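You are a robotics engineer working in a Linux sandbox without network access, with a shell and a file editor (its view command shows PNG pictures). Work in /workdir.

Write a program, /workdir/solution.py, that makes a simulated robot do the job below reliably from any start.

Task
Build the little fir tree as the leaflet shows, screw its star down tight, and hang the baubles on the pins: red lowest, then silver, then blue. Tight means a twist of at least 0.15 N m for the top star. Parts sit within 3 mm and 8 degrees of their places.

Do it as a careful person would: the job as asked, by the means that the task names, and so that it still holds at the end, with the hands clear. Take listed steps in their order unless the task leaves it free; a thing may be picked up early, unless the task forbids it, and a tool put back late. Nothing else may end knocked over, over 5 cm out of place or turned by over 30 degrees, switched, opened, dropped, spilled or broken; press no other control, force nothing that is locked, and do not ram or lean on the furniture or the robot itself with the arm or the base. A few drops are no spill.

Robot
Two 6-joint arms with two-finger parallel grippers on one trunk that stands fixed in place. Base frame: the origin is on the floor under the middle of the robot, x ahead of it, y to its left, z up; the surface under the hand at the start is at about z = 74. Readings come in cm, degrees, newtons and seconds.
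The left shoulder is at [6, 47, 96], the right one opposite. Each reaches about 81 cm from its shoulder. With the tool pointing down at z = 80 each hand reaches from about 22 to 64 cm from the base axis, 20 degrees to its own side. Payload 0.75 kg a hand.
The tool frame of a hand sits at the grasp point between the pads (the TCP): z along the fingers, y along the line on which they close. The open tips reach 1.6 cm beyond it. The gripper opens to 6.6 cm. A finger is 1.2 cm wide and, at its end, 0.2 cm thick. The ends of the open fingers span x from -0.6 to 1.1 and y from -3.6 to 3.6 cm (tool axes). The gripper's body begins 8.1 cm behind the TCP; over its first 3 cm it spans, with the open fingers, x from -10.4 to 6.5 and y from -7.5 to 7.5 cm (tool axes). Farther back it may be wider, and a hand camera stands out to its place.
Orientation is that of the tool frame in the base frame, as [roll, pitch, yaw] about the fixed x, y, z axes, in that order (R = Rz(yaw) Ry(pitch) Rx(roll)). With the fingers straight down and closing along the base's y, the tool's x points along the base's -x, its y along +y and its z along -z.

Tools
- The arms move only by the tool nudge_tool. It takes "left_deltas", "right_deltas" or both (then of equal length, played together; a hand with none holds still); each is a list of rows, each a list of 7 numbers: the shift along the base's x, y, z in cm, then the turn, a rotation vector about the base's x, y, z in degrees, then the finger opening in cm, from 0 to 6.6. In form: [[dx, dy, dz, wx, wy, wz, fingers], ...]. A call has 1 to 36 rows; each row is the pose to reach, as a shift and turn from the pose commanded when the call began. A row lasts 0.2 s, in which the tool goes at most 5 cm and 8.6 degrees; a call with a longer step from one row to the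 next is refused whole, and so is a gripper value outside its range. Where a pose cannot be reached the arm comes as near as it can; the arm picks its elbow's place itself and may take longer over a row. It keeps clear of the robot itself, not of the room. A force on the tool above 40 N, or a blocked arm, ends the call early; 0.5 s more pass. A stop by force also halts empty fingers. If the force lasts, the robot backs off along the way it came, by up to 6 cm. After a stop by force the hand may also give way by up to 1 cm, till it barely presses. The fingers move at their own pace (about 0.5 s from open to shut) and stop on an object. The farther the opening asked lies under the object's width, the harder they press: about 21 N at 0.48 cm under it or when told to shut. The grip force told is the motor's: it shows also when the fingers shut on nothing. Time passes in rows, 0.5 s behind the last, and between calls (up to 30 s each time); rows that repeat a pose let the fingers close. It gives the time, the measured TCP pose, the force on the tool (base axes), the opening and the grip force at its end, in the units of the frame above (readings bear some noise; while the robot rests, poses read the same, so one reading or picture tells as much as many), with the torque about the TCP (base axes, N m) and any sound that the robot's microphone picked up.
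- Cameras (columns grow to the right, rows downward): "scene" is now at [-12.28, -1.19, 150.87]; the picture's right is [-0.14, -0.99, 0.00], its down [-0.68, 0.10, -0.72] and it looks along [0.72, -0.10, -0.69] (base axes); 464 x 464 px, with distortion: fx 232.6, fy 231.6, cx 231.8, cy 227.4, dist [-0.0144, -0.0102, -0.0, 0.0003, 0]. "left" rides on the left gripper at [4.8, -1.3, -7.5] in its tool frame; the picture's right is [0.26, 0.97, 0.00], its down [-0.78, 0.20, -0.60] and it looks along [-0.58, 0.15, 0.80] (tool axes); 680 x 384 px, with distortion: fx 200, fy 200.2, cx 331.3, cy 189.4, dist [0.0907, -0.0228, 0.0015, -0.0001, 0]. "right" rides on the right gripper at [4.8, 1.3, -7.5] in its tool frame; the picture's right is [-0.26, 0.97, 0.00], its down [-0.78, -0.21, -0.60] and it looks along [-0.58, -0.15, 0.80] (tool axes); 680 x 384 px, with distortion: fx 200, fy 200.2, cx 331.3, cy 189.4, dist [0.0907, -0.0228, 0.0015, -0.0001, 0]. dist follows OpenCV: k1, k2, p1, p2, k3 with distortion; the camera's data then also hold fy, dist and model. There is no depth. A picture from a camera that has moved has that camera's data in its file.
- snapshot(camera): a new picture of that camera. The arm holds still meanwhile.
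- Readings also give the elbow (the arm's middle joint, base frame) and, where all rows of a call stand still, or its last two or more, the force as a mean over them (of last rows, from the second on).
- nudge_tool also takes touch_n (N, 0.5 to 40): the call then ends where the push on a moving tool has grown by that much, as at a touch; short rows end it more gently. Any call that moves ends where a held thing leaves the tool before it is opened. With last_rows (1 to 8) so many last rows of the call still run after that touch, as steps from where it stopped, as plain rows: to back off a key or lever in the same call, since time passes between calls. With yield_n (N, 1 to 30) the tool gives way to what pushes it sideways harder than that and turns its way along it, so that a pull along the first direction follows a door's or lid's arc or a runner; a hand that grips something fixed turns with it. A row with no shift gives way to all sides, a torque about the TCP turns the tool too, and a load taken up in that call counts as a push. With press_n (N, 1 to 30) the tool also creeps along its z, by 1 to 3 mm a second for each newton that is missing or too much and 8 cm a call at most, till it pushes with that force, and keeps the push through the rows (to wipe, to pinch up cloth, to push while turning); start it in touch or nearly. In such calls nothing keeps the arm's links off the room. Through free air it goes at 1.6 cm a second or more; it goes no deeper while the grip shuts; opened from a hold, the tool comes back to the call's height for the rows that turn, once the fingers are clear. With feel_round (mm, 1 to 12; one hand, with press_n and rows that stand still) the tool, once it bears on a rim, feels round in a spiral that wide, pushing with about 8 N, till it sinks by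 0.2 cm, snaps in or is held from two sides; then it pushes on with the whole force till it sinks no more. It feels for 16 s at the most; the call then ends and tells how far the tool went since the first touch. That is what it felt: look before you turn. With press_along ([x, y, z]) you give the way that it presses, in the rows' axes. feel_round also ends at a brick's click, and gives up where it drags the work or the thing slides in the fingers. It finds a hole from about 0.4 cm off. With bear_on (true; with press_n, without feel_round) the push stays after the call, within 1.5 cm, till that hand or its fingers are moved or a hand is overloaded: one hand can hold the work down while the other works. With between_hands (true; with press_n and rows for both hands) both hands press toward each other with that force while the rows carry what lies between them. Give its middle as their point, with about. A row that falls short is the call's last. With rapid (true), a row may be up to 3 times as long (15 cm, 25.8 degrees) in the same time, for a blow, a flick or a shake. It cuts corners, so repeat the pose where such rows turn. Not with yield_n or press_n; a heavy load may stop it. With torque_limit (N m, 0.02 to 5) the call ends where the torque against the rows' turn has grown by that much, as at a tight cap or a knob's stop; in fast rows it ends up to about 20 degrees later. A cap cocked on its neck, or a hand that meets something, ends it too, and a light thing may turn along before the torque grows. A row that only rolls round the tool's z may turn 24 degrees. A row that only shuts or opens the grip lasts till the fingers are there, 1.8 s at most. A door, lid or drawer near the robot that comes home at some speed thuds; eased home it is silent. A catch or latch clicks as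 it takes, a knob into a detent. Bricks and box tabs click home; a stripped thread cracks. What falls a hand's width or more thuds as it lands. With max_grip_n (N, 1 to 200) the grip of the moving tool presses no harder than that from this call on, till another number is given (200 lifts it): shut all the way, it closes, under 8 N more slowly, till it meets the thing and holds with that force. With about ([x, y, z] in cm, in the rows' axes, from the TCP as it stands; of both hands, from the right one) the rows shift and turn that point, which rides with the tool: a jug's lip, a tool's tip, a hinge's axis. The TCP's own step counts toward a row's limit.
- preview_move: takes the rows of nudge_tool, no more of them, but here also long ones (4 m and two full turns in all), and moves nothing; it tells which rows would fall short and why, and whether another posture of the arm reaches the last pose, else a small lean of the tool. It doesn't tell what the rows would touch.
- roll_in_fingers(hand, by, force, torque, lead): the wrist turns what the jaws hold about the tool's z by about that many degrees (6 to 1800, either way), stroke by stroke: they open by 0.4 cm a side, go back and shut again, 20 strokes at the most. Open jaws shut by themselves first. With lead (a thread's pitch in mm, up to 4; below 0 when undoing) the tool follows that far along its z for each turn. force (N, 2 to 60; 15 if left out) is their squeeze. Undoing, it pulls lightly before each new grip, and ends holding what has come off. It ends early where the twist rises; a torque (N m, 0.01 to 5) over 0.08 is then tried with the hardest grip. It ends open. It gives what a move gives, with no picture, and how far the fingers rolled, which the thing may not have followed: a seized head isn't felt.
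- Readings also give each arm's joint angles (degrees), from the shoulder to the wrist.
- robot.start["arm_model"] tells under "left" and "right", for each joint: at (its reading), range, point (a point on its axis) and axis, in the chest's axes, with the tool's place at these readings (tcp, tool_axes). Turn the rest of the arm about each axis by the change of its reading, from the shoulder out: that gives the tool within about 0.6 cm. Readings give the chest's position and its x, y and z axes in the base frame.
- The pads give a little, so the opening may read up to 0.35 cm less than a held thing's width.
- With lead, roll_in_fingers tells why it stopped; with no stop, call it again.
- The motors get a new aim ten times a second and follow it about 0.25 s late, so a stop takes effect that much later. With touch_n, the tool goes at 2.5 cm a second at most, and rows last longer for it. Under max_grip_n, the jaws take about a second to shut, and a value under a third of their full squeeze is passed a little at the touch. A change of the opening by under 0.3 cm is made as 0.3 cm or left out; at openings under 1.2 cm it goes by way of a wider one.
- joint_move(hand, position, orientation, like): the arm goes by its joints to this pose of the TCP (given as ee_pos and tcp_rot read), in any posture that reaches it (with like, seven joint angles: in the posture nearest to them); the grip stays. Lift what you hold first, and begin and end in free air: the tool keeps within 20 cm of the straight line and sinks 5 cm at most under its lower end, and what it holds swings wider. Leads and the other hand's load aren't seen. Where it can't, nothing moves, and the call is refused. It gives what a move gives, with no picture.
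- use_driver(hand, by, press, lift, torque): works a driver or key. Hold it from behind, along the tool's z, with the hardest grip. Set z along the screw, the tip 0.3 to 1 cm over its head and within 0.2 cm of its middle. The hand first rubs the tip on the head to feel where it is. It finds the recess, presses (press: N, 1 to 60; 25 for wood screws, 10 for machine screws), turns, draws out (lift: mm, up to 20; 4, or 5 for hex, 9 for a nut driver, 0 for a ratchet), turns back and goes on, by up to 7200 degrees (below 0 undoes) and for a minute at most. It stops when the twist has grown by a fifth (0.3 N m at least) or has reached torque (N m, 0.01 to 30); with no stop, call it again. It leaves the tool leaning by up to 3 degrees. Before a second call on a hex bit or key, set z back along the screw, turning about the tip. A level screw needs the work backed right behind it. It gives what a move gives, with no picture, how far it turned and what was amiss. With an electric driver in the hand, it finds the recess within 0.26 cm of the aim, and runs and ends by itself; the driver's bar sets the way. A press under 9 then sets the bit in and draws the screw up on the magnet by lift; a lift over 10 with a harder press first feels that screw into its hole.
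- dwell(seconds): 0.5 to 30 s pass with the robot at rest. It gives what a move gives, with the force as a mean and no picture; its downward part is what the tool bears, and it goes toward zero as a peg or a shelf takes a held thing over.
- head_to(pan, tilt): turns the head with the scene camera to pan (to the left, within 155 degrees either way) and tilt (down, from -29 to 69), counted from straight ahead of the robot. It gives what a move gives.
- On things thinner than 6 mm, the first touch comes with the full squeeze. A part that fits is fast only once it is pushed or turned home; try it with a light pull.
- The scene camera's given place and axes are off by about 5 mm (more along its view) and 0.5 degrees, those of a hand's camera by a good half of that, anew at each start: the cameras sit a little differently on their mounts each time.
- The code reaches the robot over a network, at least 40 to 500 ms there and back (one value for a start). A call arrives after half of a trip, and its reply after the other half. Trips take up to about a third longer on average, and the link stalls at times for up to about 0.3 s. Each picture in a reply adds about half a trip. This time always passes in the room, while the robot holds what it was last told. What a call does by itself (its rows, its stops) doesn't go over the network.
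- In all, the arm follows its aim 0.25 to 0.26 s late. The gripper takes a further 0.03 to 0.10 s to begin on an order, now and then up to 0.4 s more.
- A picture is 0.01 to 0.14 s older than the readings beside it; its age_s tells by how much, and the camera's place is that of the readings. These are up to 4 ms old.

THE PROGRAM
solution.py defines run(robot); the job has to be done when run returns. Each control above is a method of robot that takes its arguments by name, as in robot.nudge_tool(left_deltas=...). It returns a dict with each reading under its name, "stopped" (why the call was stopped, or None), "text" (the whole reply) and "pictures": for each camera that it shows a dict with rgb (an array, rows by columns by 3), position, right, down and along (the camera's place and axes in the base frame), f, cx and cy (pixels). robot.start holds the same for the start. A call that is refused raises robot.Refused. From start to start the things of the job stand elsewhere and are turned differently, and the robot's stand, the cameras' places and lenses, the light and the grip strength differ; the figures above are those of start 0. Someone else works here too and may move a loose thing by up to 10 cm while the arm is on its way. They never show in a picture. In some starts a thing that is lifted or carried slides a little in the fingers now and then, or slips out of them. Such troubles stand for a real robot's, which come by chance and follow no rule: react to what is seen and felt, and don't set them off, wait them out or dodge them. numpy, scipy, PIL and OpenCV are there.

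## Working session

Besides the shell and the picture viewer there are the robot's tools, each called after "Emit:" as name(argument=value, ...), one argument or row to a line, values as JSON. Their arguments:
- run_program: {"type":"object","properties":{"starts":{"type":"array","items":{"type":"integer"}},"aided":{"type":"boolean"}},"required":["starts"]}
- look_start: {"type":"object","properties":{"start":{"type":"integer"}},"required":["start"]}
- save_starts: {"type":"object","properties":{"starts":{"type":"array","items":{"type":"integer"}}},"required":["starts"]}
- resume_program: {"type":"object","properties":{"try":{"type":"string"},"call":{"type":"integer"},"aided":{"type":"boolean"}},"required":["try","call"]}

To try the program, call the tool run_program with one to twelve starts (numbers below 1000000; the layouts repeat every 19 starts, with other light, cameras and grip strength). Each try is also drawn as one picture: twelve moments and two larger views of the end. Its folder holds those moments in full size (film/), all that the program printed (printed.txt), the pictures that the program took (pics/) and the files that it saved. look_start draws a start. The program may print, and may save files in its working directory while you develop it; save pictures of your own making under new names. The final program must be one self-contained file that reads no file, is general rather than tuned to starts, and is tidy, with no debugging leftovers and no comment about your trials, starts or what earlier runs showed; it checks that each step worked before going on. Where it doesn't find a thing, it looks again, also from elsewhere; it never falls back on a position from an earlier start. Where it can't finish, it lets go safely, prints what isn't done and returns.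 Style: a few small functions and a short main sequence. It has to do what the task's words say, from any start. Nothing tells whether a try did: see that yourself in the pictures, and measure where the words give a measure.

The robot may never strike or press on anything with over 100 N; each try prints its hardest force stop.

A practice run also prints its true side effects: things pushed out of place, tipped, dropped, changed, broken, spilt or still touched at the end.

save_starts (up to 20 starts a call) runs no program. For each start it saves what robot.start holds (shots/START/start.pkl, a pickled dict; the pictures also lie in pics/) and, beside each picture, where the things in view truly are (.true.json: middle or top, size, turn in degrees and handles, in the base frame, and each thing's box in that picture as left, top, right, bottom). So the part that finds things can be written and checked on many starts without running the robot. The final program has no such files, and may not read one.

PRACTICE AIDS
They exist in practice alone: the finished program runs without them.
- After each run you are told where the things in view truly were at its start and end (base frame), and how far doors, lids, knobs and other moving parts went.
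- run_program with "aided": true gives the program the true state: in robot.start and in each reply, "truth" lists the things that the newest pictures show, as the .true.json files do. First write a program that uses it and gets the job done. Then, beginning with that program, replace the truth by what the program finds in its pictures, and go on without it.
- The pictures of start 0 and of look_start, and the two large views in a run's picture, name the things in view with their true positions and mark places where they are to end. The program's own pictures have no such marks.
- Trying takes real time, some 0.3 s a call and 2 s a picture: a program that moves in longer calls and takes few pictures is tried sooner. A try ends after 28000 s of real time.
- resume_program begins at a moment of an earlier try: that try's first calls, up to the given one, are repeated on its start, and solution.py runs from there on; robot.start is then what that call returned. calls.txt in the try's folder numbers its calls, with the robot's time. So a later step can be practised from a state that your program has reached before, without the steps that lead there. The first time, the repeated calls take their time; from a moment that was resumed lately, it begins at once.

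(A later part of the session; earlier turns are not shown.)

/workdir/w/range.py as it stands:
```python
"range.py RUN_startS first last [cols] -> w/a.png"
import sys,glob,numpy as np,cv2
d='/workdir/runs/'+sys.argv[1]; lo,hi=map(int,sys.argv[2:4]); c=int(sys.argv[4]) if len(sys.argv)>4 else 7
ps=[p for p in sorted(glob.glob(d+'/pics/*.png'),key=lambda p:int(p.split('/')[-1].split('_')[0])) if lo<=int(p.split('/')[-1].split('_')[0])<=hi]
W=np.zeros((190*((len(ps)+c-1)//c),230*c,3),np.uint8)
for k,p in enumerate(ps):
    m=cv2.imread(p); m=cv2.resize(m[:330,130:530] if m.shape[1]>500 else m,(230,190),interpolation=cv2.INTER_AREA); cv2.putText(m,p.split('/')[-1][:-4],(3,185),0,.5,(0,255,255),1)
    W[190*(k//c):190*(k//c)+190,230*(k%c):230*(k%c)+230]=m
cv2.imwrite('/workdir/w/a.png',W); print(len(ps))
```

View /workdir/w/a.png

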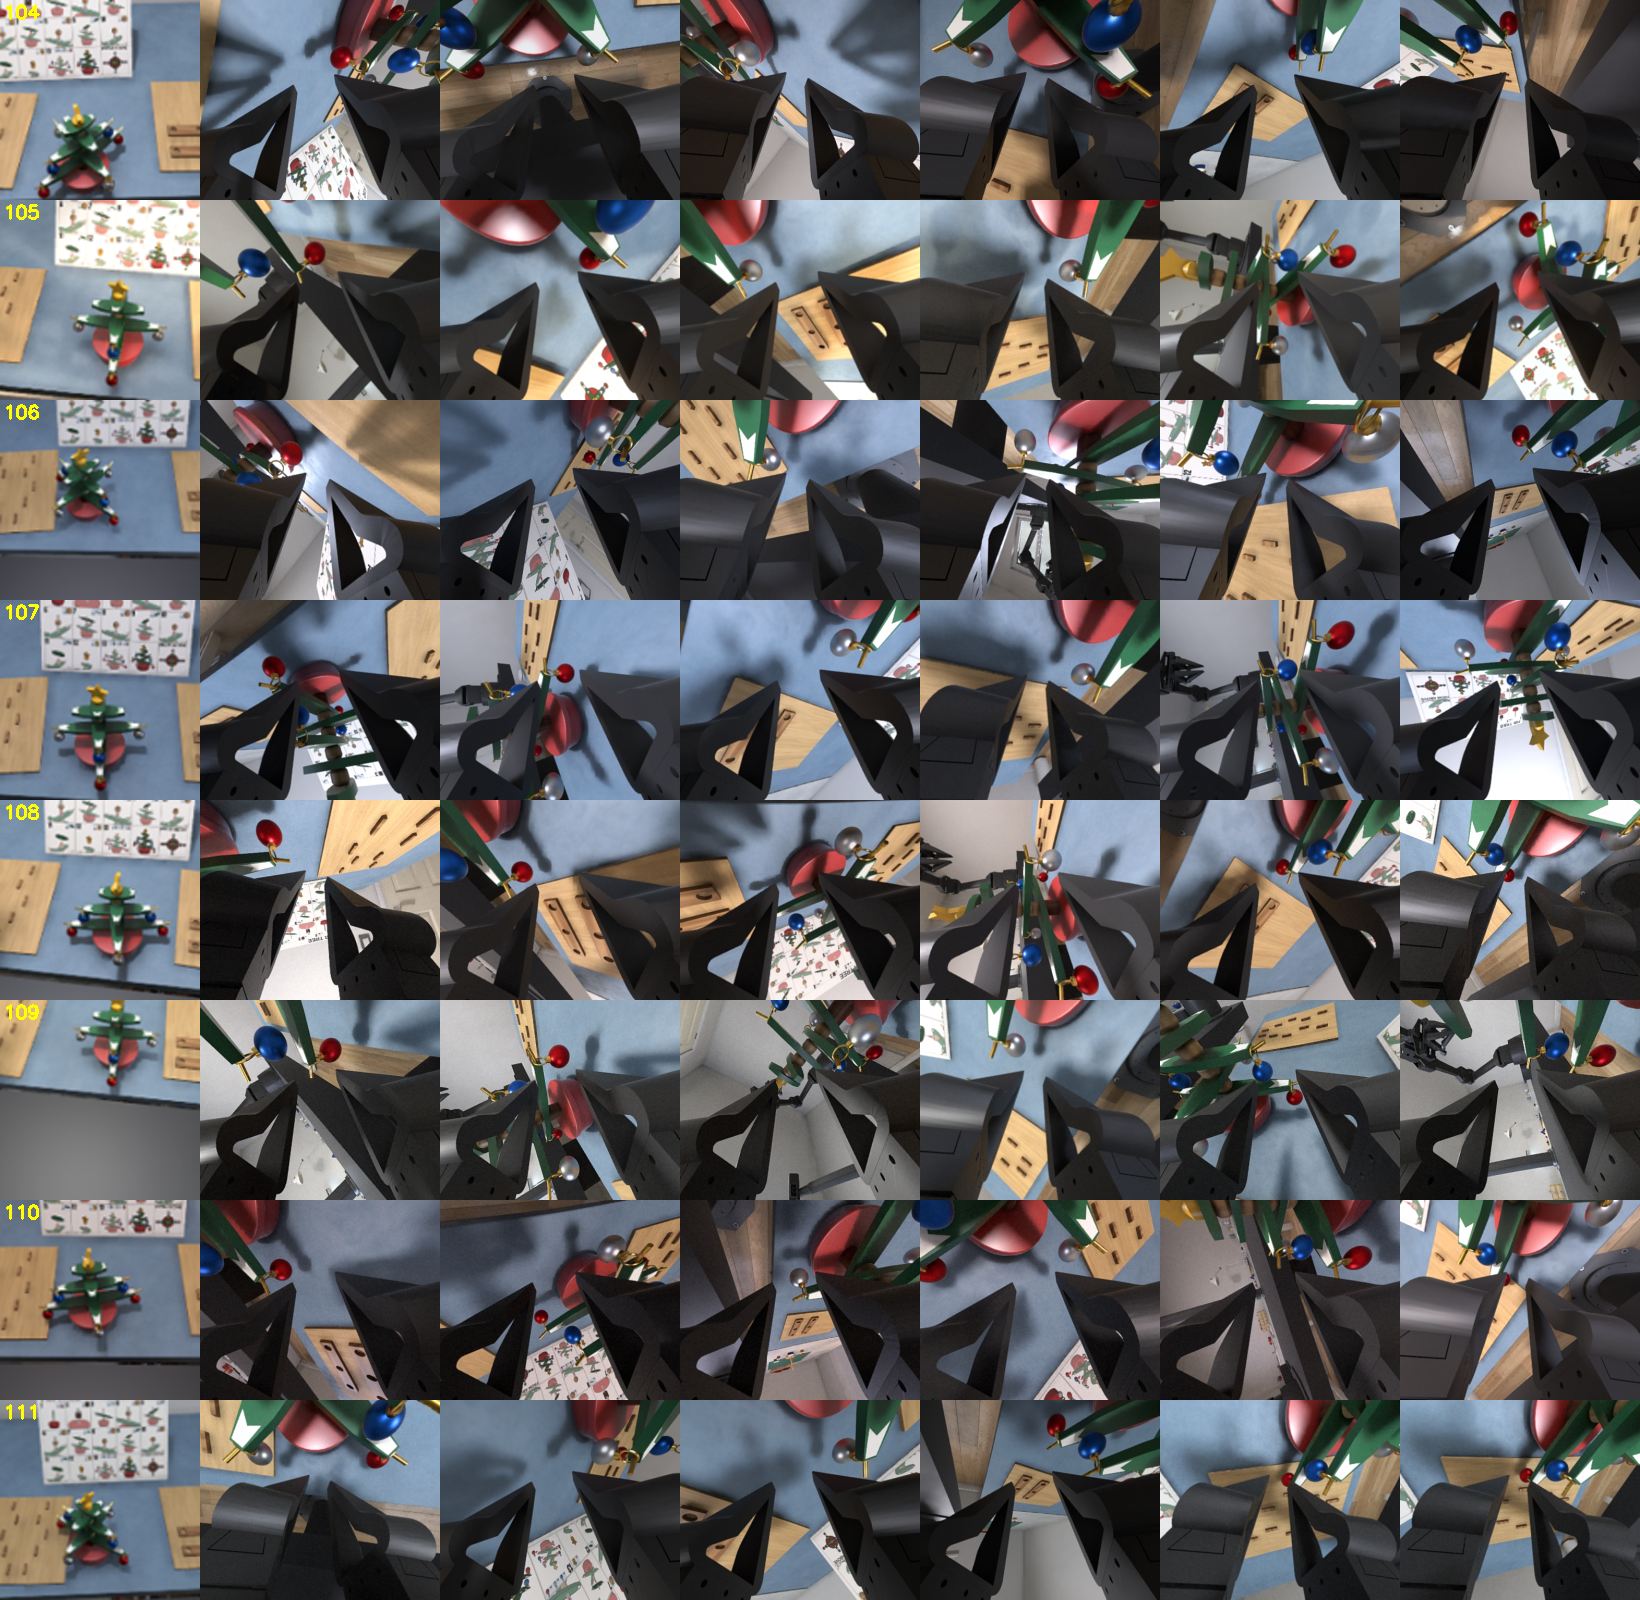

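```bash
cd /workdir; python w/range.py 036_start101 398 428 8; cp w/a.png w/b.png; python w/range.py 037_start105 700 730 8; python - <<'E'
import cv2,numpy as np
cv2.imwrite('w/a.png',np.vstack([cv2.imread('w/b.png'),cv2.imread('w/a.png')]))
E
for d in runs/036_start* runs/037_start*; do echo "$(basename $d) $(grep -vc 'is built' $d/printed.txt) $(tail -1 $d/printed.txt)"; done; python -m py_compile solution.py && grep -c "open(" solution.py
```

```text
10
11
036_start100 0 The tree is built and decorated.
036_start101 5 The tree is built and decorated.
036_start102 6 The tree is built and decorated.
036_start103 0 The tree is built and decorated.
036_start96 0 The tree is built and decorated.
036_start97 0 The tree is built and decorated.
036_start98 7 The tree is built and decorated.
036_start99 5 The tree is built and decorated.
037_start104 2 The tree is built and decorated.
037_start105 2 The tree is built and decorated.
037_start106 5 The tree is built and decorated.
037_start107 1 The tree is built and decorated.
037_start108 1 The tree is built and decorated.
037_start109 2 The tree is built and decorated.
037_start110 1 The tree is built and decorated.
037_start111 3 The tree is built and decorated.
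0
```

View /workdir/w/a.png

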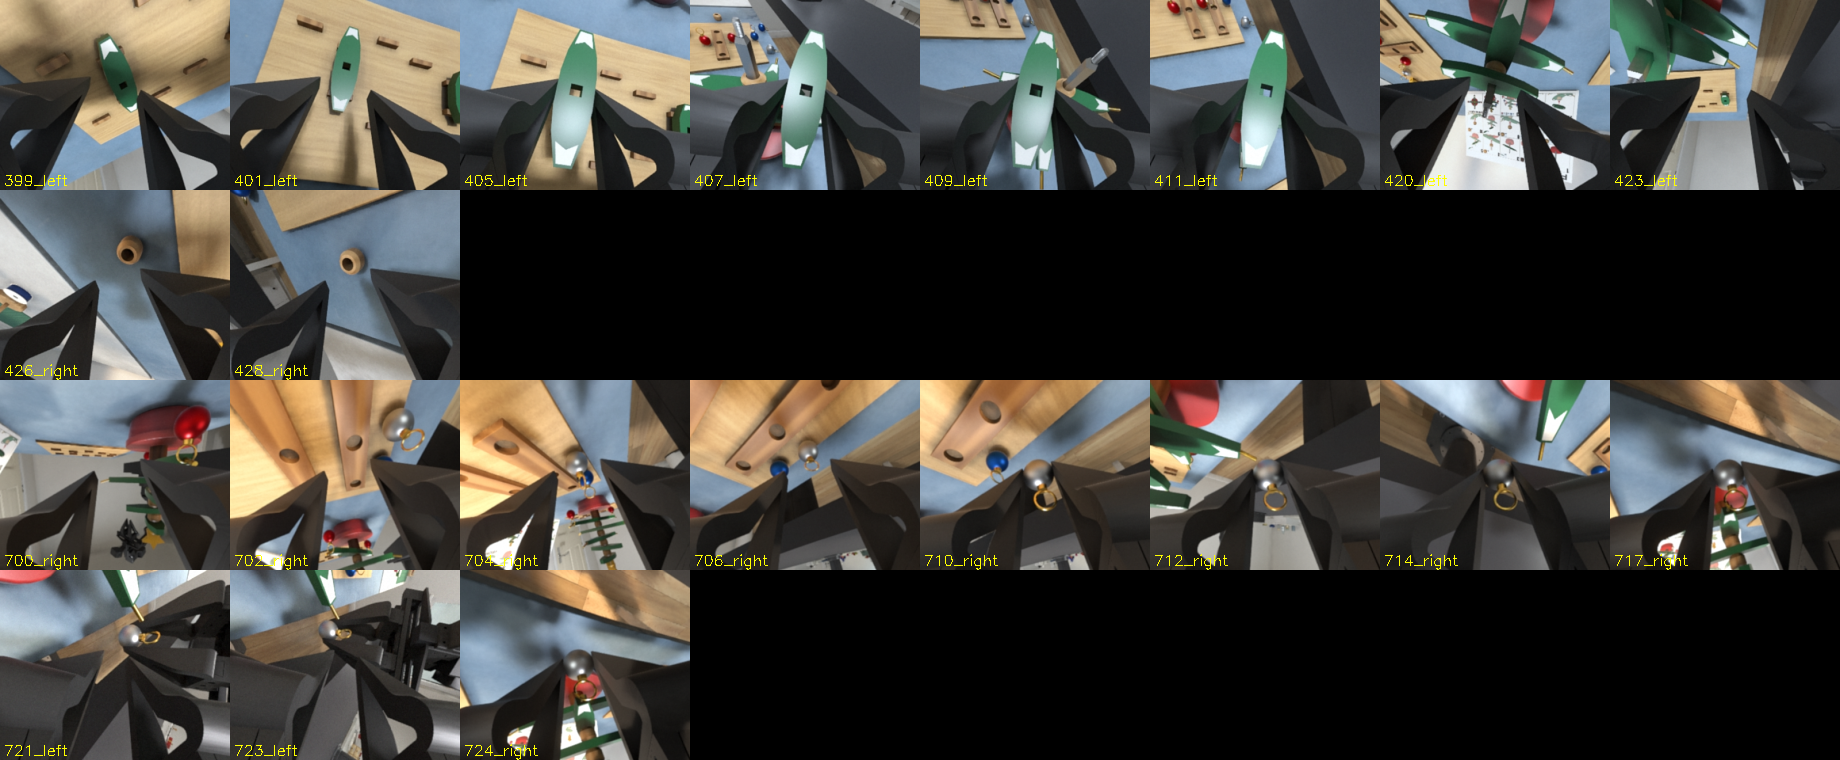

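```bash
cd /workdir; python w/range.py 036_start101 444 472 8; cp w/a.png w/b.png; python w/range.py 037_start105 728 764 8; python - <<'E'
import cv2,numpy as np
cv2.imwrite('w/a.png',np.vstack([cv2.imread('w/b.png'),cv2.imread('w/a.png')]))
E
```

```text
8
10
```

View /workdir/w/a.png

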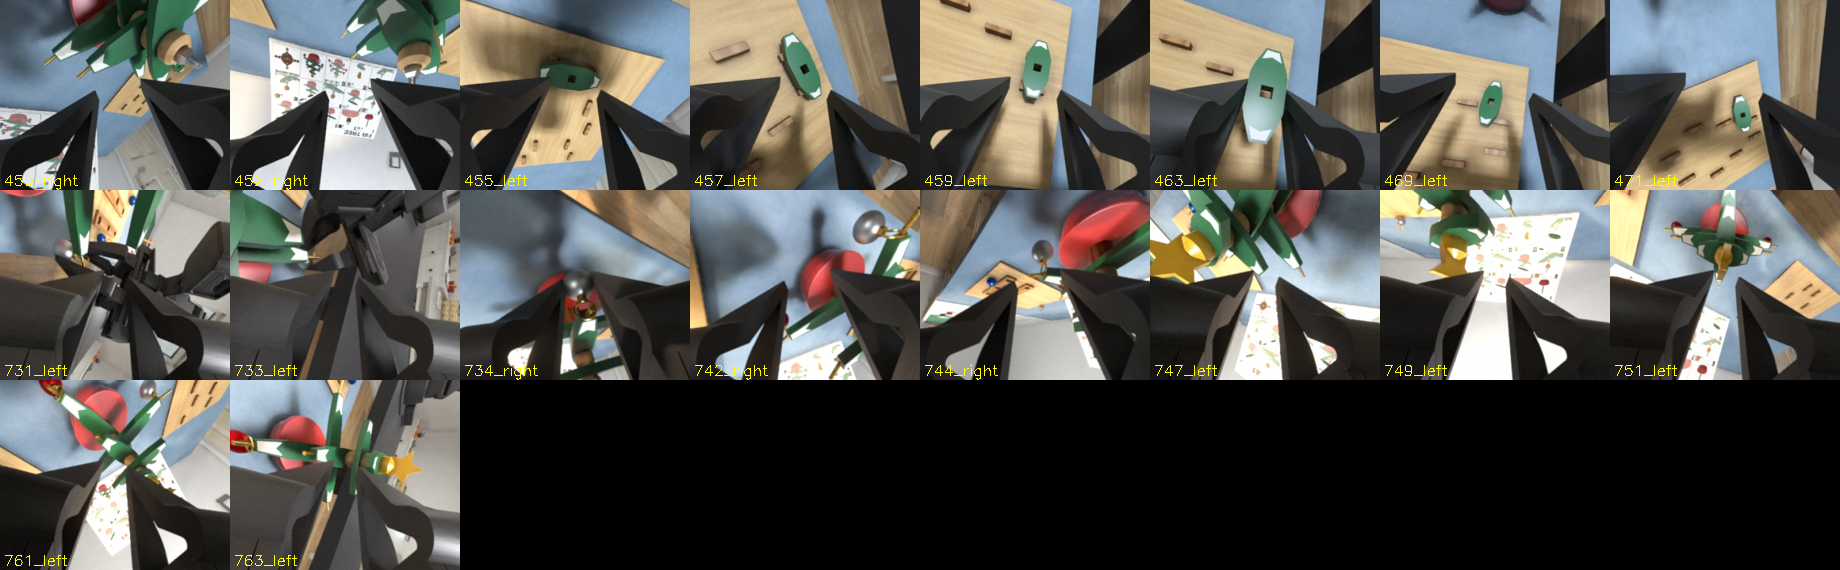

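```bash
cd /workdir; python w/range.py 037_start105 785 835 8
```

```text
17
```

View /workdir/w/a.png

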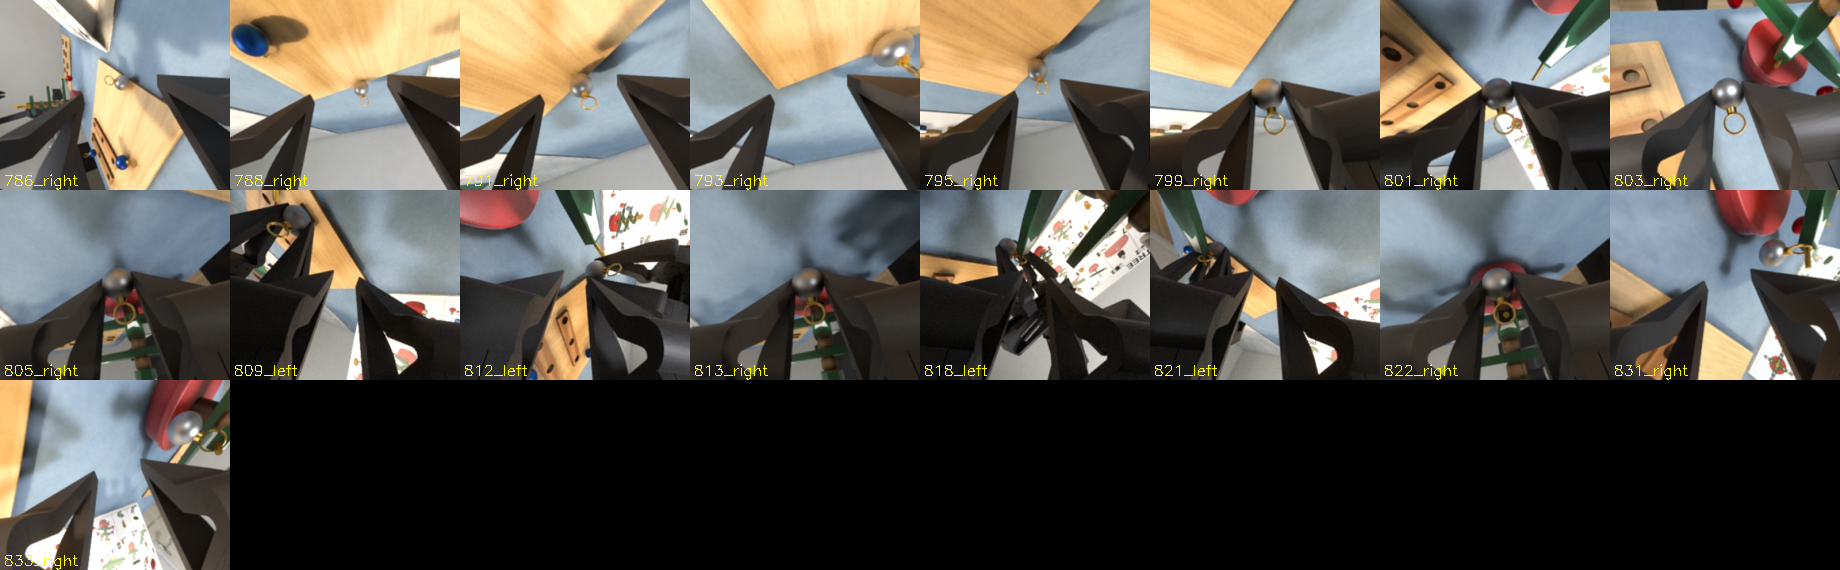

